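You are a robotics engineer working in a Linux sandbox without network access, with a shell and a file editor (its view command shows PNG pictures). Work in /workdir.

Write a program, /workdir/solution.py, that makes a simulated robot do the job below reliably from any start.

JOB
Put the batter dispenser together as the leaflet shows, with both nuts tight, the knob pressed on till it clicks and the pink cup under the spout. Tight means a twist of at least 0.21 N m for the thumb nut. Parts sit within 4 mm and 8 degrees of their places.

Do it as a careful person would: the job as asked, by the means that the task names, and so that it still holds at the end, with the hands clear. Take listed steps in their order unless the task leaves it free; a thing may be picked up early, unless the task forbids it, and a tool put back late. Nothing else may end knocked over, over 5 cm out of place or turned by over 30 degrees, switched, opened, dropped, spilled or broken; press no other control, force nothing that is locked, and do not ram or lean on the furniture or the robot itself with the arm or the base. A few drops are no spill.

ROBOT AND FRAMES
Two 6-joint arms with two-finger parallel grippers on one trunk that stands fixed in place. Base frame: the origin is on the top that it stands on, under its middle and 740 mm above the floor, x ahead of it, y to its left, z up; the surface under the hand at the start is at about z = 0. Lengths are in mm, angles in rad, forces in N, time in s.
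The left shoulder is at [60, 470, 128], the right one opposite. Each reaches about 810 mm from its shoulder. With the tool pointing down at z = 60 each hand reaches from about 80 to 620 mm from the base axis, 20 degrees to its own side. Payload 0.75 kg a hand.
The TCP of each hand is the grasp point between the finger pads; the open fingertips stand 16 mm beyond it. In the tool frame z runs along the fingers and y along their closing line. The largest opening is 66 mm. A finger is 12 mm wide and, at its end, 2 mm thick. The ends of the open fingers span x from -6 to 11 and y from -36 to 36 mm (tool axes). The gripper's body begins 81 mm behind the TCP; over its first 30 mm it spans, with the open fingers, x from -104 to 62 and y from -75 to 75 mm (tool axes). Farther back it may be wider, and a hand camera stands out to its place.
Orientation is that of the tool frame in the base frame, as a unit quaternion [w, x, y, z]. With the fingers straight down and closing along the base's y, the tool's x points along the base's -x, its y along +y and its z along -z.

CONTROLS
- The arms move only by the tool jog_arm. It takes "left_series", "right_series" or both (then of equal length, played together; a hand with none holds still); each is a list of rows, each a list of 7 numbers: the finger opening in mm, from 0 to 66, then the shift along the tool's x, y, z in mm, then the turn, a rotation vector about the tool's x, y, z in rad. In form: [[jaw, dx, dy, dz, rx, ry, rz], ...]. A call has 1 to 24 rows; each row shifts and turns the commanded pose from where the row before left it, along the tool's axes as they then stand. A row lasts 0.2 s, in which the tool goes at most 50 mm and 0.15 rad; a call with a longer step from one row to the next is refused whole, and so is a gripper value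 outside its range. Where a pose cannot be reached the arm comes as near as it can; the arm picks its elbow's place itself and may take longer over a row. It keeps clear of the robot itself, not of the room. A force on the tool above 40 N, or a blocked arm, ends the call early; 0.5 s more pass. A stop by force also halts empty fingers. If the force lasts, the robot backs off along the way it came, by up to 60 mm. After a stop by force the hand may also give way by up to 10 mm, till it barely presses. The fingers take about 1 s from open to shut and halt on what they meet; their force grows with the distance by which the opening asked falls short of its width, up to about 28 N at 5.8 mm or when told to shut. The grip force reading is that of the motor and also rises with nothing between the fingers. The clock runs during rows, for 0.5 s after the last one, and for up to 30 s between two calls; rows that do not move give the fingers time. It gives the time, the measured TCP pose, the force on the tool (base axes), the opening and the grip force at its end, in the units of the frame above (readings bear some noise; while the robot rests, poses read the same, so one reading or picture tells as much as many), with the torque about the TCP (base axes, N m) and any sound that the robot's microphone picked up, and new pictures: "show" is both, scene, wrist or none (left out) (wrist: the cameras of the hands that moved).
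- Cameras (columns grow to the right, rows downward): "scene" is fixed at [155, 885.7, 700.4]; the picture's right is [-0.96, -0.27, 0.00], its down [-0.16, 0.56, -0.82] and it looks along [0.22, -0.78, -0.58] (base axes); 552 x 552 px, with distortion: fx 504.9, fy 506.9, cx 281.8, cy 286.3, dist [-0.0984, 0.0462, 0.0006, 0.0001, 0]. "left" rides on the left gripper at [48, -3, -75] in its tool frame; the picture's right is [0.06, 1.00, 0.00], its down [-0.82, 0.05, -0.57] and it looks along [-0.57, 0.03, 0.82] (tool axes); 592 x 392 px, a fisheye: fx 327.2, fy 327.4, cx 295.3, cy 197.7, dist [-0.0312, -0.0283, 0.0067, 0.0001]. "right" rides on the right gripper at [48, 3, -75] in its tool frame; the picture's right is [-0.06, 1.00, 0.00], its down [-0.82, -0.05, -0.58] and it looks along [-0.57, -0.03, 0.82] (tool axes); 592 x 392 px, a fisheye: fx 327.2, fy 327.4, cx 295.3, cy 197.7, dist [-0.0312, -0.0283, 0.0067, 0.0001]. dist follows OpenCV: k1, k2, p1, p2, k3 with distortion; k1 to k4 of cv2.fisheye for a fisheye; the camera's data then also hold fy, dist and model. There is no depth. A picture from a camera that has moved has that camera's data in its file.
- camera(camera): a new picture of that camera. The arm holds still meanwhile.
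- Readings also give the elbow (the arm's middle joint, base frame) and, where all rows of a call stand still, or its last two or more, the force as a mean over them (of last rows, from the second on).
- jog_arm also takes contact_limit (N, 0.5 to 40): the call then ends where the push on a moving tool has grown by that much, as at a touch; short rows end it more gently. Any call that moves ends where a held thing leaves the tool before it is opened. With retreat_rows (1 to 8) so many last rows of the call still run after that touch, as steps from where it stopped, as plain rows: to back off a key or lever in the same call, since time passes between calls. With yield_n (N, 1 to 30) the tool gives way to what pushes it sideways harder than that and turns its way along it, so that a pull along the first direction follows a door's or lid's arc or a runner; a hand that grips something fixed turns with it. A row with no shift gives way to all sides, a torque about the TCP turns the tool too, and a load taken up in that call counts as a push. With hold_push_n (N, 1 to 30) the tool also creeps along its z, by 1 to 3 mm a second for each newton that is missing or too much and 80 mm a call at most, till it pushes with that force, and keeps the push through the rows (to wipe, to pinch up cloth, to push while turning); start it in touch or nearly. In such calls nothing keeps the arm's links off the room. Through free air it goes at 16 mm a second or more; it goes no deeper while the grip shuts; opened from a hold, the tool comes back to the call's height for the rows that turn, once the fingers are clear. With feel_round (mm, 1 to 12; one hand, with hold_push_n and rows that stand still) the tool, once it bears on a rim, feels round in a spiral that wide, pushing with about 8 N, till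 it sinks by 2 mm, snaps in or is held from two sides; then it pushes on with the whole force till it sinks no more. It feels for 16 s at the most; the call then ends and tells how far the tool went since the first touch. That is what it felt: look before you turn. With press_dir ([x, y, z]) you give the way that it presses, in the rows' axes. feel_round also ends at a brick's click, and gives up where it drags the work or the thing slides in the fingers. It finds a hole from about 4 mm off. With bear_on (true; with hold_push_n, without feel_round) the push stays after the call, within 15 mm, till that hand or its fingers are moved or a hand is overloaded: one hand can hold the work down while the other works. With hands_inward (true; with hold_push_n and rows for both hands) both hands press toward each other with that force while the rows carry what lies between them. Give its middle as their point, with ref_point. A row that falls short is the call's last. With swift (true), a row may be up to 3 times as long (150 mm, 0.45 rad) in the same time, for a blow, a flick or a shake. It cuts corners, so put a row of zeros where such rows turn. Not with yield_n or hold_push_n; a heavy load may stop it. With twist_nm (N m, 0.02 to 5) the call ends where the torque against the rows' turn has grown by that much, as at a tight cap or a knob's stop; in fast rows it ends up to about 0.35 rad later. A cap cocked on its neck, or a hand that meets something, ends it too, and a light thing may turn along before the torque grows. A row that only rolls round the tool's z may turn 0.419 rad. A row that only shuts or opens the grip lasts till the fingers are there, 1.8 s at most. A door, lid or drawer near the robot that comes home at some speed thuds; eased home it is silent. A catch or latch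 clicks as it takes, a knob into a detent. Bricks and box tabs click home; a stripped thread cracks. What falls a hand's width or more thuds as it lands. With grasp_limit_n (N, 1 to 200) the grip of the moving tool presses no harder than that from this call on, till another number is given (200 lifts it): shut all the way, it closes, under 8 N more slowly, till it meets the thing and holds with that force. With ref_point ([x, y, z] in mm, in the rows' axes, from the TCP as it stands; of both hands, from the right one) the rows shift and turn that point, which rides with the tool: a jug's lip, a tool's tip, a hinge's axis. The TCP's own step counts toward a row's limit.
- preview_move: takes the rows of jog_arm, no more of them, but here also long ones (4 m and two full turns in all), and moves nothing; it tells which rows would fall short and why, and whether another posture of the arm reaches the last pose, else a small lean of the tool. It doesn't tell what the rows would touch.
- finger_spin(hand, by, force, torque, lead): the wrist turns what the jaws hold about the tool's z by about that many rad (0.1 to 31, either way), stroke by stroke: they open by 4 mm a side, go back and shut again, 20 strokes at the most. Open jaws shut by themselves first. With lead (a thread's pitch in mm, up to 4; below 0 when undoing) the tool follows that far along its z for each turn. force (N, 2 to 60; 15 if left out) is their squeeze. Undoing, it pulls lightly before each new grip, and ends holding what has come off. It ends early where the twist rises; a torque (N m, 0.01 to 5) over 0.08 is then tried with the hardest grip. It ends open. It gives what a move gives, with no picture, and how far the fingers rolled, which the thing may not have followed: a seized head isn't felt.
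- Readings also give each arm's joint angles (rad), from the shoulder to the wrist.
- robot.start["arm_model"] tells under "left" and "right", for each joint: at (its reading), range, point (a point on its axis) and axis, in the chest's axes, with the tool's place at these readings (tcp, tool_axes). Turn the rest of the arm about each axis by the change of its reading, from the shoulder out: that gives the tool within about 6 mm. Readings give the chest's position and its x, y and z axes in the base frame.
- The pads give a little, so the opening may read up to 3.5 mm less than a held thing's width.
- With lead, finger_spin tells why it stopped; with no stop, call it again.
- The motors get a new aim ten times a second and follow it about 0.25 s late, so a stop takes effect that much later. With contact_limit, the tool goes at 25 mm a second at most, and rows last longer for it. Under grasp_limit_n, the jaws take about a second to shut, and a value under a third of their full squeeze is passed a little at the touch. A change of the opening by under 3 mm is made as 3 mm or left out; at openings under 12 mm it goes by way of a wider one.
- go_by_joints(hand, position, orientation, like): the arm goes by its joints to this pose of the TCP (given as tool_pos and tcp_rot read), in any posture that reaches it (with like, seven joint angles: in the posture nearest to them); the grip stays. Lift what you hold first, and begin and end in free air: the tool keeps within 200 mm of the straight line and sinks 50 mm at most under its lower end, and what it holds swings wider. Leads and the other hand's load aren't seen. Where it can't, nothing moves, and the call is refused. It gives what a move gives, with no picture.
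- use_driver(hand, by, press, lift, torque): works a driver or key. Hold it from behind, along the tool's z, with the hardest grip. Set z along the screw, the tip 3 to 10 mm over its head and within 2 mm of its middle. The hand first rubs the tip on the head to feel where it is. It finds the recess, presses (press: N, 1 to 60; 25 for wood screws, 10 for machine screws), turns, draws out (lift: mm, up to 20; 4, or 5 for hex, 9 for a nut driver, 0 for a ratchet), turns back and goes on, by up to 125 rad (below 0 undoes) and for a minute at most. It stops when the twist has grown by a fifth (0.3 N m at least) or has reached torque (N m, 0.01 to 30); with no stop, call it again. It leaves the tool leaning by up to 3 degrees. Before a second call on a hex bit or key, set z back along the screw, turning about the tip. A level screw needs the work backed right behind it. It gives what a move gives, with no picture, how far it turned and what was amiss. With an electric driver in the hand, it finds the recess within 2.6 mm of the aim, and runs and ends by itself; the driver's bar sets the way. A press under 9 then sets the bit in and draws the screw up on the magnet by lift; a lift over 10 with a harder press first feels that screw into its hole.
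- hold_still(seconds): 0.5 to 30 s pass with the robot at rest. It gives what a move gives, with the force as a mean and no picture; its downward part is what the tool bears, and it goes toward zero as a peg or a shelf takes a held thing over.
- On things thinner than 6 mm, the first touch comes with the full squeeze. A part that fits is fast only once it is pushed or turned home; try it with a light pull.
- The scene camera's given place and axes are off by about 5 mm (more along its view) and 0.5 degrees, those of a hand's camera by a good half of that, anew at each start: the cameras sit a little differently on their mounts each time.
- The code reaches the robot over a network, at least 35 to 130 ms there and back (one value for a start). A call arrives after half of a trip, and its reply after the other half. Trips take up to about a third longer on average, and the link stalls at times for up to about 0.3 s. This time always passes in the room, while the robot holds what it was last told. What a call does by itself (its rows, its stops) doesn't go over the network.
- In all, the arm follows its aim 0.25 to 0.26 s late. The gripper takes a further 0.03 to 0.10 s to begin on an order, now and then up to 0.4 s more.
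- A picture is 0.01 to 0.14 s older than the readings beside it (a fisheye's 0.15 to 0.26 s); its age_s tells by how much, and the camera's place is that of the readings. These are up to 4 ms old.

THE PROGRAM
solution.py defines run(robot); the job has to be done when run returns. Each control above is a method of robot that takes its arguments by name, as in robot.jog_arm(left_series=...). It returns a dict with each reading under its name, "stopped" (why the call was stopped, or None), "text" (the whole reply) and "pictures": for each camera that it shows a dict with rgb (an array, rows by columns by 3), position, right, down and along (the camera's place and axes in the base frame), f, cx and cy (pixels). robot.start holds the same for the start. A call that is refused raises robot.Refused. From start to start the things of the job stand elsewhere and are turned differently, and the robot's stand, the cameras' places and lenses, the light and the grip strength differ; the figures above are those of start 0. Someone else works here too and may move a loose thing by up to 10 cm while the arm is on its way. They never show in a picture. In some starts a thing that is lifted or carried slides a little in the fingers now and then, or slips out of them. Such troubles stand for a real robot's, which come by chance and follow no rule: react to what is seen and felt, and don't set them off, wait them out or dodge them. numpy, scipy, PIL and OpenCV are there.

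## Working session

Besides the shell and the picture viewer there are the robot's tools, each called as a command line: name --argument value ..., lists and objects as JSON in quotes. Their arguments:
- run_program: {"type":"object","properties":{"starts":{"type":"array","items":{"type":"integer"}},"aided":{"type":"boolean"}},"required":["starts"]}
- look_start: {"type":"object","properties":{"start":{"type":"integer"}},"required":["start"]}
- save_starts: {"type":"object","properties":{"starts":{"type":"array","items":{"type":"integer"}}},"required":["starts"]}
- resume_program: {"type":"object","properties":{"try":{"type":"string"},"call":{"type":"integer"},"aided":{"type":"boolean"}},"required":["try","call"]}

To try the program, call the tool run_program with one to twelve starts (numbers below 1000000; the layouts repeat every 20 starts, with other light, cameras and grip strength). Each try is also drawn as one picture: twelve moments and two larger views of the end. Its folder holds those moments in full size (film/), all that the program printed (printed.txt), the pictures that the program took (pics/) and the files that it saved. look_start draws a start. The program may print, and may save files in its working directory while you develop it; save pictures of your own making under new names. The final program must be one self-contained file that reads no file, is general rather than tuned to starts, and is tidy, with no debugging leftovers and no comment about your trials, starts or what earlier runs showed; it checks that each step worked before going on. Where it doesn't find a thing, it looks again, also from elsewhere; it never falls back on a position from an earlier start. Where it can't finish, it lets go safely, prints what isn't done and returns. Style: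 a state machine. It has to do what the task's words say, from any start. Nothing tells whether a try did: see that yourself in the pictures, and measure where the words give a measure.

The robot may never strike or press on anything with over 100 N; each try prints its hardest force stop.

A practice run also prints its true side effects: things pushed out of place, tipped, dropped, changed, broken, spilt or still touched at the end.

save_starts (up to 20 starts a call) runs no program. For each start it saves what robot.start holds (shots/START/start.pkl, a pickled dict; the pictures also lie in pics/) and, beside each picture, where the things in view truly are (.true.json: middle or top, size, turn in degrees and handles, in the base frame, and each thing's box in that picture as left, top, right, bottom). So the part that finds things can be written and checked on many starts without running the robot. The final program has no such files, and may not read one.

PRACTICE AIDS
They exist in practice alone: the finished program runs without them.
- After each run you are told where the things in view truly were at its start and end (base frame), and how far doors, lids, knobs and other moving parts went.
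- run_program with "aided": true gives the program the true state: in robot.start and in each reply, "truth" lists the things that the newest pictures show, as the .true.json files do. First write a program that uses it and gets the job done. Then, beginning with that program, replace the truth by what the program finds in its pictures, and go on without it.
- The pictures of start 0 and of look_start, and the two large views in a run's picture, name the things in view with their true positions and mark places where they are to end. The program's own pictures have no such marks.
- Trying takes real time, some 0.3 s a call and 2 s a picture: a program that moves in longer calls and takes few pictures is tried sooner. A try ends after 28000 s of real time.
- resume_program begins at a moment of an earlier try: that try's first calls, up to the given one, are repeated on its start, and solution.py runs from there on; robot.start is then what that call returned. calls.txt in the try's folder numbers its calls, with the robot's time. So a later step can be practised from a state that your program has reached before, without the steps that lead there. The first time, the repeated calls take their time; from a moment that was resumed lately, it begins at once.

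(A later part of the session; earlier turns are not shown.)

```bash
cd /workdir; wc -l src/*.py; cat dev/build.sh; cat dev/stub.py
```

```text
   114 src/10_geometry.py
   183 src/20_shapes.py
   129 src/30_parts.py
    89 src/40_arm.py
   167 src/50_view.py
   205 src/60_world.py
   207 src/70_hand.py
   122 src/75_space.py
   164 src/78_finder.py
   184 src/80_plans.py
    81 src/82_stand.py
   264 src/86_skills.py
   477 src/90_job.py
  2386 total
#!/bin/bash
cd /workdir; cat src/*.py dev/debug.py > dev/core.py
import sys;sys.path.insert(0,'/workdir/dev')
from core import *
def run(robot):
    dev_run(robot,lambda j,s:j.counts['troubles',len(j.mounted)]>3)
```

```bash
cd /workdir; cat src/82_stand.py; cat src/50_view.py
```

```text
# A nut is spun with the fingers straight down, and both hands have to reach the middle.
# A stand that is too far off for that, or not level, is carried by its posts.

NUT_REACH, MIDDLE_REACH = 505.0, np.array([600.0, 575.0])
CORNERS = np.array([(x, y, 0) for x in (-110, 110) for y in (-60, 60)])
SMALL = ("cup", "nut", "knob", "spring", "lid")


def out_of_reach(rig, frame):
    """By how much the work on a stand in this pose lies too far from the shoulders."""
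    spots = place(frame, [POST_SPAN * X, -POST_SPAN * X, 0 * X])
    far = np.array([norm((spots - hand.shoulder())[:, :2]) for hand in rig.hands])
    return max(far[:, :2].min(0).max() - NUT_REACH, (far[:, 2] - MIDDLE_REACH).max())


def plate_gap(frame, points):
    """How far the nearest of the points lies from the stand's plate, seen from above."""
    return norm((abs(local(frame, points)[:, :2]) - PLATE_HALF).clip(0)).min()


def stand_sites(planner, stand):
    """Level poses within reach for the stand, each with the small parts in its way; the best first."""
    clouds = {part: place(part.frame, part.skin) for part in planner.world.parts if part is not stand and part.name != "leaflet"}
    clouds = {part: cloud[cloud[:, 2] > BOARD_TOP + 4 * (part is planner.board) - 20 * (part is not planner.board)][::3] for part, cloud in clouds.items()}
    heading, sites = np.arctan2(stand.frame[1, 0], stand.frame[0, 0]), []
    for x, y, spin in itertools.product(range(180, 420, 12), range(-120, 121, 12), np.arange(-90, 90, 10) * DEG):
        site = pose((x, y, BOARD_TOP), turn(Z * (heading + spin)))
        inset = (BOARD_HALF - abs(local(planner.board.frame, place(site, CORNERS))[:, :2])).min()
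        reach = out_of_reach(planner.rig, site)
        if inset > -15 and reach < -5:
            gaps = {part: plate_gap(site, cloud) for part, cloud in clouds.items()}
            in_way = [part for part, gap in gaps.items() if gap < 12]
            if all(part.name in SMALL for part in in_way):
                room = min(gap for part, gap in gaps.items() if part not in in_way and part is not planner.board)
                cost = norm(site[:3, 3] - stand.frame[:3, 3]) / 200 + abs(spin) + 3.5 * len(in_way)
                sites.append((cost + max(45 - room, 0) / 15 + max(reach + 30, 0) / 30 + max(5 - inset, 0) / 10, site, in_way))
    return [option[1:] for option in sorted(sites, key=lambda option: option[0])]


def carry_frames(start, site):
    high = max(start[2, 3], site[2, 3]) + 42
    over = [pose(np.r_[frame[:2, 3], high], site[:3, :3] if frame is site else swing(frame[:3, 2], Z) @ frame[:3, :3]) for frame in (start, site)]
    return [start] + [blend(*over, share) for share in np.linspace(0, 1, 6)] + [site]


def stand_carry(planner, stand):
    """A site for the stand, a hold on a post for each hand and the parts in the way; or None."""
    rig, grip, tried = planner.rig, stand.grip, []
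    spaces = {hand: planner.space(hand, gape(grip), [stand], True) for hand in rig.hands}
    others = np.vstack(planner.skins([stand, planner.board]))
    for site, in_way in stand_sites(planner, stand):
        frames = carry_frames(stand.frame, site)
        swept = np.vstack([local(frame, others[::2]) for frame in frames[1:-1]])
        repeat = any(norm(site[:3, 3] - old[:3, 3]) + 100 * norm(site[:3, 0] - old[:3, 0]) < 25 for old in tried)
        if repeat or ((abs(swept[:, :2]) < PLATE_HALF + 15).all(1) & (swept[:, 2] > -4)).any():
            continue
        tried.append(site)
        plans = []
        for ends in (stand.spins(), stand.spins()[::-1]):
            choice = []
            for hand, end in zip(rig.hands, ends):
                options = [end @ hold_at(grip, pitch * DEG, 1, heading * DEG) for pitch in grip.pitches for heading in range(45, 316, 15)]
                choice.append(planner.best(spaces[hand], [(hold, [backed(frames[0] @ hold, APPROACH)] + [frame @ hold for frame in frames]
                                                           + [backed(site @ hold, APPROACH)]) for hold in options], 10))
            if all(choice) and hands_apart(planner, frames, [hold for _, hold in choice]):
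                plans.append((choice[0][0] + choice[1][0], dict(zip(rig.hands, [hold for _, hold in choice]))))
        if plans:
            return site, min(plans, key=lambda plan: plan[0])[1], in_way
        if len(tried) > 25:
            break
    return None


def hands_apart(planner, frames, both):
    for frame in frames[::2] + frames[-1:]:
        left, right = [min(hand.postures(frame @ hold), key=discomfort) for hand, hold in zip(planner.rig.hands, both)]
        if Space(planner.rig.left, planner.board, [arm_skin(planner.rig.right.links(right), 40)], 40).gap(left) < 20:
            return False
    return True


# ------------------------------------------------------------------------- pictures

COARSE = 5


def sample(image, pixels):
    flat = np.asarray(pixels, np.float32).reshape(-1, 2)
    padded = np.vstack([flat, np.zeros((256 - len(flat) % 256, 2), np.float32)]).reshape(-1, 256, 2)
    out = cv2.remap(image, padded, None, cv2.INTER_LINEAR, borderMode=cv2.BORDER_REPLICATE)
    return out.reshape(padded.size // 2, -1)[:len(flat)].reshape(pixels.shape[:-1] + image.shape[2:])


def structure(image, blur):
    """The direction of the edges at each pixel, at twice its angle, and their energy."""
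    gx, gy = [np.atleast_3d(cv2.Sobel(image, cv2.CV_32F, i, 1 - i, scale=1 / 8)) for i in (1, 0)]
    return cv2.GaussianBlur(np.dstack([(gx * gx - gy * gy).sum(2), 2 * (gx * gy).sum(2), (gx * gx + gy * gy).sum(2)]), (0, 0), blur)


def camera_pose(picture):
    u, _, v = np.linalg.svd(np.c_[picture["right"], picture["down"], picture["along"]])
    return pose(picture["position"], u @ v)


class Mount:
    """The place of a fixed camera, or a small shake of a single picture."""

    def __init__(self, at):
        self.pose = at

    def absorb(self, step):
        self.pose = nudged(self.pose, step)


class View:
    """One picture, with the postures and openings of the arms when it was taken."""

    def __init__(self, picture, owner, joints, openings):
        self.owner, self.joints, self.openings = owner, joints, openings
        self.rgb, self.shake = np.asarray(picture["rgb"]), Mount(np.eye(4))
        self.focal, self.centre = np.array([picture["f"], picture["fy"]]), np.array([picture["cx"], picture["cy"]])
        self.distortion, self.fisheye = np.array(picture["dist"], float), picture["model"] == "fisheye"
        self.image = cv2.GaussianBlur(16 * np.sqrt(self.rgb.astype(np.float32) + 8), (0, 0), 0.7)
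        self.free = np.zeros(self.rgb.shape[:2], np.float32)
        self.free[3:-3, 3:-3] = 1
        self.cache = {}
        self.locate()
        if self.fisheye:
            self.mask_fingers()

    def locate(self):
        if self.fisheye:
            self.pose = self.owner.tool(self.joints[self.owner]) @ self.owner.mount @ self.shake.pose
        else:
            self.pose = self.owner.pose @ self.shake.pose
        self.eye = self.pose[:3, 3]

    def mask_fingers(self):
        rows, columns = np.indices(self.free.shape)
        hidden = (np.hypot(columns - self.centre[0], rows - self.centre[1]) > 0.95 * self.focal[0]).astype(np.uint8)
        for hull in finger_hulls(round(self.openings[self.owner])):
            points = local(self.owner.mount, hull.skin(4))
            points = points[points[:, 2] > 0.3 * norm(points)]
            if len(points) > 2:
                cv2.fillConvexPoly(hidden, cv2.convexHull(self.pixels(points).round().astype(np.int32)), 1)
        self.free *= 1 - cv2.dilate(hidden, np.ones((7, 7), np.uint8))

    def pixels(self, points):
        k = self.distortion
        if self.fisheye:
            radius = norm(points[..., :2]) + 1e-9
            angle = np.minimum(np.arctan2(radius, points[..., 2]), 1.5)
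            s = angle * angle
            gain = angle * (1 + s * (k[0] + s * (k[1] + s * (k[2] + s * k[3])))) / radius
            return points[..., :2] * gain[..., None] * self.focal + self.centre
        flat = points[..., :2] / np.maximum(points[..., 2:], 1e-3)
        s = np.minimum((flat * flat).sum(-1, keepdims=True), 2)
        slant = 2 * (flat @ k[[3, 2]])[..., None]
        return (flat * (1 + s * (k[0] + s * (k[1] + s * k[4])) + slant) + s * k[[3, 2]]) * self.focal + self.centre

    def project(self, points):
        return self.pixels(local(self.pose, points))

    def rays(self, pixels):
        lens = np.array([[self.focal[0], 0, self.centre[0]], [0, self.focal[1], self.centre[1]], [0, 0, 1]])
        undistort = cv2.fisheye.undistortPoints if self.fisheye else cv2.undistortPoints
        flat = undistort(np.asarray(pixels, float).reshape(-1, 1, 2), lens, self.distortion).reshape(-1, 2)
        return unit(np.c_[flat, np.ones(len(flat))]) @ self.pose[:3, :3].T

    def normals(self, points, tangents):
        pixels = self.project(points)
        along = unit(self.project(points + 0.1 * tangents) - pixels)
        return pixels, np.stack([along[..., 1], -along[..., 0]], -1)

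    def slopes(self, points, normals):
        """Pixels along the normals for each motion of the points about the origin."""
        moved = self.project(points[:, None] + 0.01 * np.eye(3)) - self.project(points)[:, None]
        gain = (moved * normals[:, None]).sum(2) / 0.01
        return np.c_[gain, np.cross(points, gain)]

    def tints(self):
        """A mask for each colour of the scene; the table's green sets the white balance."""
        logs = np.log(cv2.GaussianBlur(self.rgb.astype(np.float32), (0, 0), 0.8) + 4)
        warm, cool = logs[..., 0] - logs[..., 1], logs[..., 2] - logs[..., 1]
        level = logs.max(2) - np.percentile(logs.max(2)[self.free > 0], 70)
        table = (warm < -0.1) & (abs(cool + 0.13) < 0.15) & (level > -0.6)
        if table.sum() > 3000:
            warm, cool = warm - np.median(warm[table]) - 0.22, cool - np.median(cool[table]) - 0.13
        lit, yellow = level > -0.85, warm - cool
        timber = lit & (yellow > 0.28) & (warm < 0.4)
        limit = 0.6 * np.median(yellow[timber]) if timber.sum() > 3000 else 0.26
        neutral = (yellow < limit) & (yellow > -0.25) & (warm > -0.11) & (warm < 0.25)
        masks = dict(green=lit & (warm < -0.13) & (cool < 0.02), wood=lit & (yellow > limit) & (warm < 0.4) & (cool < -0.12),
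                     pale=neutral & (level > -0.45), steel=neutral, black=~lit & (abs(warm) < 0.3) & (abs(yellow) < 0.3),
                     blue=(level > -1.2) & (yellow < -0.35), red=(warm > 0.45) & (cool < 0.12 * warm) & (cool > -0.3 * warm),
                     pink=(warm > 0.3) & (cool > 0.1 * warm))
        tensor = structure(logs.mean(2, keepdims=True), 1.5)
        masks["glint"] = np.clip(np.sqrt((tensor[..., 2] - norm(tensor[..., :2])).clip(0) / 2) / 0.02 - 0.6, 0, 1)
        return {name: (mask * self.free).astype(np.float32) for name, mask in masks.items()}

    def shores(self):
        """A picture whose only edges lie between wood and table."""
        green, wood = [cv2.distanceTransform((cv2.blur(self.tints[name], (5, 5)) < 0.7).astype(np.uint8), cv2.DIST_L2, 3)
                       for name in ("green", "wood")]
        return np.clip(green - wood, -3, 3)[..., None] * 10

    def edges(self, pixels, normals, reach):
        """Distance along each normal to the likeliest edge, and that edge's strength."""
        image = self.image if reach < COARSE else self.shores
        span = int(np.ceil(2 * reach)) + 2
        steps = np.arange(-span, span + 0.1, 0.5)
        across = pixels[:, None] + steps[:, None] * normals[:, None]
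        along = (normals[:, ::-1] * [-1, 1])[:, None]
        profile = sum(sample(image, across + k * along) for k in (-1, 0, 1)) / 3
        strength, steps = norm(profile[:, 2:] - profile[:, :-2]), steps[2:-2]
        a, b, c = strength[:, :-2], strength[:, 1:-1], strength[:, 2:]
        merit = np.where((b > a) & (b >= c), b / (b + 10) * np.exp(-0.5 * (steps / reach) ** 2), 0)
        best = (np.arange(len(pixels)), merit.argmax(1))
        a, b, c = a[best], b[best], c[best]
        return steps[best[1]] + 0.25 * (a - c) / np.minimum(a - 2 * b + c, -1e-6), np.where(merit[best] > 0, b, 0)

    def agreement(self, pixels, normals, blur, glint=False):
        """How well the picture's edges near the pixels lie across the normals, -1 to 1."""
        if (blur, glint) not in self.cache:
            tensor = structure(40 * cv2.GaussianBlur(self.tints["glint"], (0, 0), 2) if glint else self.image, 0.7)
            grain = tensor[..., :2] / (tensor[..., 2:] + 25) * self.free[..., None]
            self.cache[blur, glint] = cv2.GaussianBlur(grain, (0, 0), blur)
        grain = sample(self.cache[blur, glint], pixels)
        nx, ny = normals[..., 0], normals[..., 1]
        return grain[..., 0] * (nx * nx - ny * ny) + grain[..., 1] * 2 * nx * ny

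    def match(self, pixels, normals, search, glint):
        """Slides an outline over the picture, whole if the search is wide, else side by side: distances and weights."""
        steps = np.linspace(-search, search, 25 if search > 8 else 17)
        shifts = np.stack(np.meshgrid(steps, steps), -1).reshape(-1, 2)
        merits = self.agreement(pixels + shifts[:, None], normals, 1.5 if search > 8 else 0.5, glint)
        out = pixels - pixels.mean(0)
        sides = (np.arctan2(out[:, 1], out[:, 0]) * 3 / np.pi + 3).astype(int) * (search <= 8 and len(pixels) > 90)
        miss, weight = np.zeros((2, len(pixels)))
        for side in np.unique(sides):
            merit = merits[:, sides == side].mean(1) * (1 - 0.1 * (norm(shifts) / search) ** 2)
            miss[sides == side] = normals[sides == side] @ shifts[merit.argmax()]
            weight[sides == side] = 0.1 * max(merit.max() - 0.15, 0)
        return miss, weight
```

```bash
cd /workdir; cat src/86_skills.py; cat src/70_hand.py
```

```text
# ----------------------------------------------------------------------------- skills

LOOKOUTS = ((210, 390, -90), (170, 150, -30), (330, 110, -70), (290, 260, 10), (410, 280, -50), (470, 400, -95))


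class Worker:
    """Looks at parts, takes them and sets them down."""

    def __init__(self, robot):
        self.world, self.board = World(), Part("board")
        self.rig, self.finder = Rig(robot, self.world), Finder(self.world, self.board)
        self.planner = Planner(self.rig, self.board)

    def load(self, hand):
        return next((part for part in self.world.parts if part.holder is hand), None)

    def go(self, hand, goal, jaw=None):
        """Travels to a posture, sending the other hand home if it is in the way."""
        jaw, other = hand.jaw if jaw is None else jaw, self.rig.other(hand)
        route = self.planner.space(hand, max(jaw, hand.opening)).route(hand.joints, goal)
        if route is None and travel(other.joints, other.home) > 40 and goal is not hand.home:
            self.park(other)
            route = self.planner.space(hand, max(jaw, hand.opening)).route(hand.joints, goal)
        if route is None:
            raise Trouble("no free route for the %s hand" % hand.name)
        hand.jaw = jaw
        self.rig.move({hand: route})

    def reach(self, hand, tool, jaw=None):
        goal = min(hand.postures(tool), key=discomfort, default=None)
        if goal is None:
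            raise Trouble("a pose is out of reach")
        self.go(hand, goal, jaw)

    def park(self, *hands):
        for hand in hands:
            if travel(hand.joints, hand.home) > 40:
                self.go(hand, hand.home)

    def look_round(self, variant):
        """Pictures of the whole table, from places that change with the variant."""
        views, swerve = [], turn(Z * 2.4 * variant) @ X * min(variant, 1)
        self.park(*self.rig.hands)
        for hand in self.rig.hands:
            for x, y, yaw in LOOKOUTS:
                tool = pose((x + 30 * swerve[0], (y + 30 * swerve[1]) * hand.side, 290), facing((yaw + 15 * swerve[0]) * hand.side * DEG))
                space = self.planner.space(hand, WIDEST)
                paths = (space.along([shifted(tool, rise * Z)], 25) for rise in (0, 45, 80))
                for path in itertools.islice(filter(None, paths), 1):
                    self.go(hand, path[0], WIDEST)
                    views.append(self.rig.picture(hand))
            self.park(hand)
        return views

    def watch(self, hands, focus, parts, avoid=(), **options):
        """Takes one of the free hands to where it sees the parts well; returns that hand, or None."""
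        choices = {hand: self.planner.viewpoint(hand, focus, parts, avoid, **options) for hand in hands}
        hand = max(hands, key=lambda each: choices[each][0])
        if choices[hand][0] > 0:
            self.go(hand, choices[hand][1], WIDEST)
            return hand
        return None

    def close_looks(self, part):
        """Pictures of a part from two sides."""
        views, near = [], max(140, 2.2 * part.reach)
        for _ in range(2):
            hand = self.watch(self.rig.hands, part.centre(), [part], [view.eye for view in views], radius=part.reach,
                              distances=(near, near + 45, near + 110), slopes=(20, 32, 45, 60))
            if hand:
                views.append(self.rig.picture(hand))
        return views

    def inspect(self, part):
        """Makes sure from near how a part lies; tells whether it is there."""
        views = self.close_looks(part)
        found = bool(views) and self.finder.refind(views, part)
        if found:
            self.level(part)
            self.world.fit(views, [part])
            debug_views(self, views, [part])
        return found

    def seek(self, views, part):
        """Looks from near at the places that have the colour of a part which the views did not make out."""
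        for _, spot in self.finder.spots(views, part, 2):
            if part.frame is None:
                self.world.put(part, resting(part, spot + Z * self.finder.floor(spot)), spread(5, 5, 0.1))
                if not self.inspect(part):
                    self.world.lose(part)

    def level(self, part):
        """A part that stands nearly upright on one floor stands quite upright on it."""
        foot = place(part.frame, part.skin[part.skin[:, 2] < part.skin[:, 2].min() + 1])
        if part.name == "stand":
            if lean(part.frame) < 2 * DEG:
                flat = pose(np.r_[part.frame[:2, 3], BOARD_TOP], swing(part.frame[:3, 2], Z) @ part.frame[:3, :3])
                self.world.put(part, flat, spread(2, 0.2, 0.0007, 0.01))
        elif part.name in SMALL and lean(part.frame) < 12 * DEG and abs(self.finder.floor(foot) - part.frame[2, 3]).max() < 4:
            self.world.put(part, resting(part, np.r_[part.centre()[:2], self.finder.floor(foot).max()]), spread(1, 0.5, 0.002))
        elif part.name == "spring" and lean(part.frame) > 70 * DEG and part.frame[0, 2] > 0:
            self.world.put(part, righted(turned(part.frame, turn(Z * np.pi), part.centre())), spread(1, 1, 0.01))
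        elif part.name != "yoke":
            self.world.put(part, righted(part.frame), spread(1, 1, 0.01))

    def follow(self, views, parts, near, far=None):
        """Refits parts of which the first may have moved a little, or else by more; returns its support, 0 if it is not seen."""
        fits = []
        for doubt, searches in ((near, (5,)), (far, (24, 4))):
            if doubt is not None and max([support for support, _ in fits], default=0) < CLEARLY_SEEN:
                saved = self.world.snapshot()
                self.world.loosen(parts[0], doubt)
                self.world.fit(views, parts, searches=searches)
                support, count = self.world.support(views, parts[0])
                log("   follow", parts[0].name, searches[0], round(support, 2), count, np.array([100 * self.world.support([v], p)[0] for p in parts for v in views]).round())
                debug_views(self, views, parts)
                if support > SEEN and count > 12:
                    fits.append((support - 0.002 * searches[0], self.world.snapshot()))
                self.world.restore(saved, views)
        if not fits:
            return 0.0
        support, snapshot = max(fits, key=lambda fit: fit[0])
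        self.world.restore(snapshot, views)
        return support

    def look(self, hands):
        return [self.rig.picture(hand) for hand in hands]

    def grips(self, hand, part):
        return max(part.grip.width - 6, 0.8) < hand.opening < part.grip.width + 4

    def close_in(self, part, hand, hold):
        """Brings the open fingers round a part, looking at it on the way."""
        rig = self.rig
        self.reach(hand, backed(part.frame @ hold, APPROACH), gape(part.grip))
        for distance in (22, 5):
            before = part.centre()
            seen = self.follow(self.look([hand]), [part], spread(1, 0.3, 0.003, 0.005), spread(8, 0.5, 0.005, 0.05))
            if not seen or norm(part.centre() - before) > 7:
                raise Trouble("the %s is not where it was" % part.name)
            tool = part.frame @ hold
            rig.settle(hand, backed(tool, max(distance, min(norm(hand.now()[:3, 3] - tool[:3, 3]) - 8, 35))), tolerance=1.5, tries=4)
            rig.glide(hand, backed(tool, distance))
        if rig.settle(hand, tool, part.grip.depth * Z) > 4:
            raise Trouble("the fingers do not get round the %s" % part.name)

    def grasp(self, part, hand, hold):
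        self.park(self.rig.other(hand))
        self.close_in(part, hand, hold)
        self.rig.set_jaws([hand], 0, part.grip.force)
        log("   grip opening %.1f" % hand.opening)
        if not self.grips(hand, part):
            raise Trouble("the fingers missed the %s" % part.name)
        frame = inverse(hand.now()) @ part.frame
        self.world.put(part, shifted(frame, -Y * (frame @ hold)[1, 3]), spread(0.5, 0.5, 0.01, 0.01), hand)

    def follow_load(self, part, eyes, others=()):
        """Refits a held part, and the things near it, from new pictures."""
        views = self.look(eyes)
        if not self.grips(part.holder, part) or not self.follow(views, [part, *others], spread(1, 1, 0.03, 0.01), spread(4, 4, 0.15, 0.05)):
            raise Trouble("the %s has slipped" % part.name)
        log("   in hand", describe(part.frame))
        return views

    def refind_load(self, part):
        """Looks with both hands how a part now sits in the fingers; tells whether they see it."""
        hand, before = part.holder, part.frame
        at, pads = hand.now() @ before, place(hand.now(), part.grip.depth * Z)
        eye = self.watch([self.rig.other(hand)], place(at, part.middle), [part], [place(hand.now(), hand.mount[:3, 3])], radius=part.reach)
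        views = self.look(filter(None, (hand, eye)))
        turns = [hand.now()[:3, 1] * angle for angle in range(-60, 61, 12)] + [hand.now()[:3, 0] * angle for angle in (-22, -11, 11, 22)]
        guesses = [(0, turned(at, turn(vector * DEG), pads)) for vector in turns]
        found = self.finder.choose(views, part, guesses, (24, 8, 4))
        self.world.put(part, inverse(hand.now()) @ part.frame if found else before, spread(1, 1, 0.02, 0.02), hand)
        return bool(found)

    def let_go(self, hand, opening):
        """Opens the fingers and draws them back."""
        part = self.load(hand)
        if part:
            self.world.put(part, hand.now() @ part.frame, spread(1, 1, 0.02, 0.01))
        self.rig.set_jaws([hand], opening)
        self.withdraw(hand)

    def retreat(self, hand, shifts, stride):
        """Makes the first of some short moves that ends with room round the hand, or else the roomiest."""
        space, gaps = self.planner.space(hand), []
        for shift in shifts:
            joints = hand.posture_near(shifted(hand.now(), shift), hand.joints, margin=0.05)
            gaps.append(min(space.gap(joints), 4) if joints is not None and abs(joints - hand.joints).max() < 1 else -np.inf)
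        if max(gaps) > -np.inf:
            self.rig.glide(hand, shifted(hand.now(), shifts[np.argmax(gaps)]), stride)

    def withdraw(self, hand):
        self.retreat(hand, [-share * APPROACH * hand.now()[:3, 2] for share in (1, 0.75, 0.55)], 10)

    def rise(self, hand, height):
        self.retreat(hand, [share * height * Z for share in (1, 0.7, 0.4)], 15)

    def lower(self, part, mouth, seat, guided=0.0, enough=-2.5, hardest=12.0):
        """Lowers a held part from mouth toward seat till it bears, or till its height over the seat is small enough.
        Below the height guided, the part is left to find its own way sideways."""
        hand, last = part.holder, -np.inf
        foot, span = part.frame[:3, 3], max(mouth[2, 3] - seat[2, 3], 1.0)
        for _ in range(40):
            here, push = place(hand.now(), foot), -hand.strain(foot)[2]
            height = here[2] - seat[2, 3]
            log("     lower h %.1f push %.1f off" % (height, push), (here - blend(seat, mouth, np.clip(height / span, 0, 1))[:3, 3])[:2], hand.force)
            if push > hardest or height < enough or (push > (3.5 if height < 2 else 7) and last - height < 0.7):
                break
            step = min(3.5 if height > span - 3 else np.clip((height - 3) / 2, 3, 14), 1.2 * hardest - max(push, 0))
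            at = blend(seat, mouth, np.clip((height - step) / span, 0, 1))
            at[2, 3], last = here[2] - step, height
            if height < guided:
                at[:2, 3] += np.clip(here - at[:3, 3], -1.5, 1.5)[:2]
            self.rig.move({hand: [hand.correction(at @ inverse(part.frame), foot, 0.05, 0.9)]}, 10, free=False)

    def stand_on_board(self, part, rest):
        """Sets a held part down in a resting pose."""
        hand = part.holder
        self.reach(hand, shifted(rest, LIFT * Z) @ inverse(part.frame))
        self.follow([self.rig.picture(hand)], [part, self.board], spread(1, 1, 0.03, 0.01), spread(4, 4, 0.15, 0.05))
        self.rig.glide(hand, shifted(rest, 9 * Z) @ inverse(part.frame))
        self.rig.settle(hand, shifted(rest, 5 * Z) @ inverse(part.frame), part.frame[:3, 3], 1.5, 0.03, 5)
        self.lower(part, shifted(rest, 5 * Z), rest)
        self.let_go(hand, release_gape(part.grip))

    def bear(self, holds, frame, tolerance):
        """Brings what both hands hold to a pose, in as many moves as it takes to make up for its weight."""
        for _ in range(5):
            self.rig.move({hand: hand.path_through([frame @ hold]) for hand, hold in holds.items()}, 9)
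            log("   bear", [(hand.now()[:3, 3] - (frame @ hold)[:3, 3], hand.force) for hand, hold in holds.items()])
            if all(abs(hand.now()[2, 3] - (frame @ hold)[2, 3]) < tolerance for hand, hold in holds.items()):
                return
        raise Trouble("the stand does not come along")

    def carry(self, stand, site, holds):
        """Moves the stand to a site, a post in each hand."""
        rig, frames = self.rig, carry_frames(stand.frame, site)
        for hand, hold in holds.items():
            self.close_in(stand, hand, hold)
        rig.set_jaws(rig.hands, 0)
        if not all(self.grips(hand, stand) for hand in rig.hands):
            raise Trouble("the fingers missed the posts")
        holds = {hand: inverse(stand.frame) @ hand.now() for hand in rig.hands}
        unloaded = {hand: hand.drift.copy() for hand in rig.hands}
        try:
            self.bear(holds, blend(*frames[:2], 0.5), 10)
            for stage in (frames[1:2], frames[2:4], frames[4:-1]):
                rig.move({hand: hand.path_through(frame @ hold for frame in stage) for hand, hold in holds.items()}, 12)
                self.bear(holds, stage[-1], 5)
            self.bear(holds, shifted(site, 12 * Z), 8)
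            self.bear(holds, shifted(site, -2 * Z), 5)
            self.world.put(stand, site, spread(4, 1, 0.005, 0.03))
        finally:
            for hand in rig.hands:
                hand.drift = unloaded[hand]
            rig.relax(*rig.hands)
        log("   carried", [(describe(hand.now()), hand.force, hand.opening) for hand in rig.hands])
        rig.set_jaws(rig.hands, gape(stand.grip))
        for hand in rig.hands:
            self.withdraw(hand)


# -------------------------------------------------------------------------- the hands

SAG = np.array([0, 46, 19, 100, 70, 0]) * 1e-3
PLAY, PLAY_UNDER_LOAD = np.array([2, 4.6, 2, 3, 3, 4]) * 1e-3, np.array([0, 31, 10, 0, 0, 0]) * 1e-3
LEVERS, LEVEL_FIRST = np.array([450, 500, 400, 150, 220, 110.0]), np.array([1, 1, 0.4])


class Trouble(Exception):
    """A step did not work out and has to be tried anew."""


def travel(a, b):
    return norm((b - a) * LEVERS)


class Hand(Arm):
    """An arm with soft joints, whose command has to lead it by their sag and dead band."""

    def __init__(self, name, side):
        super().__init__(side)
        self.name, self.jaw, self.drift = name, WIDEST, np.zeros(6)
        self.joints = self.command = self.opening = self.force = self.twist = None
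        self.home = self.postures(pose((290, 380 * side, 330), facing(-0.37 * side, 0.2)))[0]

    def note(self, reply):
        angles = np.delete(reply[self.name + "_joint angles"], 2)
        rotation = Rotation.from_quat(np.roll(reply[self.name + "_tcp_rot"], -1)).as_matrix()
        self.joints = self.read_posture(angles, reply[self.name + "_tool_pos"], rotation, (0.1, 0.002))
        self.opening, self.force = reply[self.name + "_opening"], np.array(reply[self.name + "_wrist_force"])
        self.twist = -rotation[:, 2] @ reply[self.name + "_ft_torque"]

    def now(self):
        return self.tool(self.joints)

    def shoulder(self):
        return self.base[:3, 3]

    def friction(self, joints):
        """Sag and half the dead band of each joint."""
        weight = place(self.tool(joints, False), -120 * Z)
        load = self.jacobian(joints, False).T @ np.r_[Z, np.cross(weight, Z)] / 1000
        return SAG * load, PLAY + PLAY_UNDER_LOAD * abs(load)

    def slack(self):
        """Where each command lies in its joint's dead band."""
        return self.command - self.joints - self.friction(self.joints)[0] - self.drift

    def strain(self, point):
        """How far the command of a point of the tool lies beyond what the dead bands explain."""
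        slack, play = self.slack(), self.friction(self.joints)[1]
        motion = self.jacobian(self.joints) @ (slack - np.clip(slack, -play, play))
        return motion[:3] + np.cross(motion[3:], place(self.now(), point))

    def commands(self, path):
        """Two commands for each posture: one takes up the dead band, the next one moves."""
        out, command, here = [], self.command, self.joints
        for goal in path:
            sense = np.sign(goal - here) * (abs(goal - here) > 2e-4)
            (sag, play), (next_sag, next_play) = self.friction(here), self.friction(goal)
            ready = command + sense * np.maximum(0.8 * play - sense * (command - here - sag - self.drift), 0)
            command = ready + goal - here + next_sag - sag + sense * (next_play - play)
            out, here = out + [ready, command], goal
        return out

    def learn(self, step, before, free):
        """A joint that has just moved has its command at the edge of its dead band, or beyond it if something bears on the hand."""
        sense = np.sign(step)
        beyond = sense * self.slack() - self.friction(self.joints)[1]
        self.drift += np.clip(sense * (self.joints - before) / 0.009, 0, 0.85) * sense * (beyond if free else beyond.clip(max=0))

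    def rows(self, commands):
        frames = self.tool(commands, False)
        steps = np.linalg.inv(frames[:-1]) @ frames[1:]
        return np.c_[np.full(len(steps), self.jaw), steps[:, :3, 3], turn_of(steps[:, :3, :3])]

    def path_through(self, tools):
        path = [self.joints]
        for tool in tools:
            path.append(self.posture_near(tool, path[-1]))
            if path[-1] is None or abs(path[-1] - path[-2]).max() > 1.2:
                raise Trouble("a pose is out of reach")
        return path[1:]

    def correction(self, tool, point, tilt, ease=0.3):
        """The posture that puts a point of the tool in its place. The wrist rests while the tilt is fine, the elbow
        while the point misses by less than ease without it, and no joint turns back through its dead band for a trifle."""
        if norm(turn_of(tool[:3, :3] @ self.now()[:3, :3].T)) > tilt:
            return self.path_through([tool])[0]
        at, slope = place(self.now(), point), self.jacobian(self.joints)[:, :3]
        slope, miss = slope[:3] - skew(at) @ slope[3:], place(tool, point) - at
        step = np.r_[np.linalg.lstsq(slope[:, :2], miss, rcond=None)[0], 0]
        if norm(miss - slope @ step) > ease:
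            step = np.linalg.solve(slope, miss)
        trifling = (norm(slope.T * LEVEL_FIRST) * abs(step) < 0.3) & (step * self.slack()[:3] < 0)
        return self.joints + np.r_[step * ~trifling, 0, 0, 0]


class Rig:
    """Moves the hands and takes the pictures."""

    def __init__(self, robot, world):
        self.robot, self.world, self.clicks = robot, world, 0
        self.hands = self.left, self.right = Hand("left", 1), Hand("right", -1)
        self.note(robot.start)
        for hand in self.hands:
            hand.command = hand.joints
            world.enter(hand, hand.SPREAD)

    def other(self, hand):
        return self.right if hand is self.left else self.left

    def note(self, reply):
        for hand in self.hands:
            hand.note(reply)

    def jog(self, series, **options):
        try:
            reply = self.robot.jog_arm(**{hand.name + "_series": np.asarray(rows).tolist() for hand, rows in series.items()}, **options)
        except self.robot.Refused as refusal:
            raise Trouble("a move was refused: %s" % refusal) from None
        self.note(reply)
        self.clicks += any(line.startswith("heard") and ("snap" in line or "click" in line) for line in reply["text"].splitlines())
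        return reply

    def postures(self):
        return {hand: hand.joints for hand in self.hands}

    def openings(self):
        return {hand: hand.opening for hand in self.hands}

    def picture(self, hand):
        picture = self.robot.camera(camera=hand.name)["pictures"][hand.name]
        tool = camera_pose(picture) @ inverse(hand.nominal_mount)
        hand.joints = hand.read_posture(hand.joints, tool[:3, 3], tool[:3, :3], (0.05, 0.0001))
        self.world.loosen(hand, hand.UNREST)
        return View(picture, hand, self.postures(), self.openings())

    def play(self, tracks, stride=35.0, rest=1, **options):
        """Runs the hands' commands through their tracks of joint commands, in step with each other."""
        dense = {hand: [hand.command] for hand in tracks}
        for goals in zip(*tracks.values()):
            lines = {hand: np.linspace(dense[hand][-1], goal, 9) for hand, goal in zip(tracks, goals)}
            rows = np.vstack([hand.rows(commands) for hand, commands in lines.items()])
            count = int(8.5 * max(norm(rows[:, 1:4]).max() / stride, norm(rows[:, 4:]).max() / 0.12)) + 1
            for hand, commands in lines.items():
                dense[hand].extend(np.linspace(commands[0], commands[-1], count + 1)[1:])
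        dense = {hand: np.array(commands + commands[-1:] * rest) for hand, commands in dense.items()}
        for first in range(0, max(map(len, dense.values())) - 1, 24):
            parts = {hand: commands[first:first + 25] for hand, commands in dense.items()}
            reply = self.jog({hand: hand.rows(part) for hand, part in parts.items()}, **options)
            for hand, part in parts.items():
                hand.command = hand.posture_near(hand.tool(part[-1], False), hand.joints, False, -1)
            if reply["stopped"] or any(travel(hand.command, hand.joints) > 120 for hand in tracks):
                self.resync(*tracks)
                raise Trouble("a move was stopped: %s" % reply["stopped"])

    def resync(self, *hands):
        for hand in hands:
            hand.command, hand.drift = hand.joints, np.zeros(6)

    def move(self, paths, stride=35.0, free=True):
        """Takes the hands along their paths of postures, which have the same length."""
        before = {hand: ([hand.joints] + list(path))[-2] for hand, path in paths.items()}
        self.play({hand: hand.commands(path) for hand, path in paths.items()}, stride, 1 if stride > 14 else 2)
        for hand, path in paths.items():
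            hand.learn(path[-1] - before[hand], before[hand], free)

    def settle(self, hand, tool, point=0 * Z, tolerance=0.8, tilt=0.02, tries=8, free=True):
        """Creeps up on a near pose; returns the distance that is left."""
        for left in range(tries, -1, -1):
            miss = norm((place(tool, point) - place(hand.now(), point)) * LEVEL_FIRST)
            leaning = norm(turn_of(tool[:3, :3] @ hand.now()[:3, :3].T)) > tilt
            if not left or (miss < tolerance and not leaning):
                return miss
            self.move({hand: [hand.correction(tool, point, tilt if left > tries // 2 else 3 * tilt)]}, 12, free)

    def glide(self, hand, tool, stride=15.0, free=True):
        """Goes straight to a near pose."""
        start = hand.now()
        count = int(norm(tool[:3, 3] - start[:3, 3]) / 40) + 1
        self.move({hand: hand.path_through(blend(start, tool, (i + 1) / count) for i in range(count))}, stride, free)

    def relax(self, *hands):
        """Sets each command to the middle of its dead band, so that the hands give way evenly."""
        self.play({hand: [hand.command - hand.slack()] for hand in hands}, 12)

    def roll(self, hand, angle):
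        """Turns the last joint alone, clockwise as the hand sees it."""
        count = int(abs(angle) / 0.35) + 1
        reply = self.jog({hand: [[hand.jaw, 0, 0, 0, 0, 0, angle / count]] * count + [[hand.jaw, 0, 0, 0, 0, 0, 0]] * 2})
        hand.command = hand.command - np.eye(6)[5] * hand.side * angle
        if reply["stopped"]:
            self.resync(hand)
            raise Trouble("a turn was stopped: %s" % reply["stopped"])

    def push(self, hand, force, rows, **options):
        """Presses straight down with a force while so many rows pass."""
        down = -hand.now()[2, :3]
        self.jog({hand: [[hand.jaw, 0, 0, 0, 0, 0, 0]] * rows}, hold_push_n=force, press_dir=down.tolist(), **options)
        self.resync(hand)

    def set_jaws(self, hands, opening, force=200):
        for hand in hands:
            hand.jaw = opening
        self.play({hand: [hand.command] for hand in hands}, rest=6 if force < 20 else 4, grasp_limit_n=force)
```

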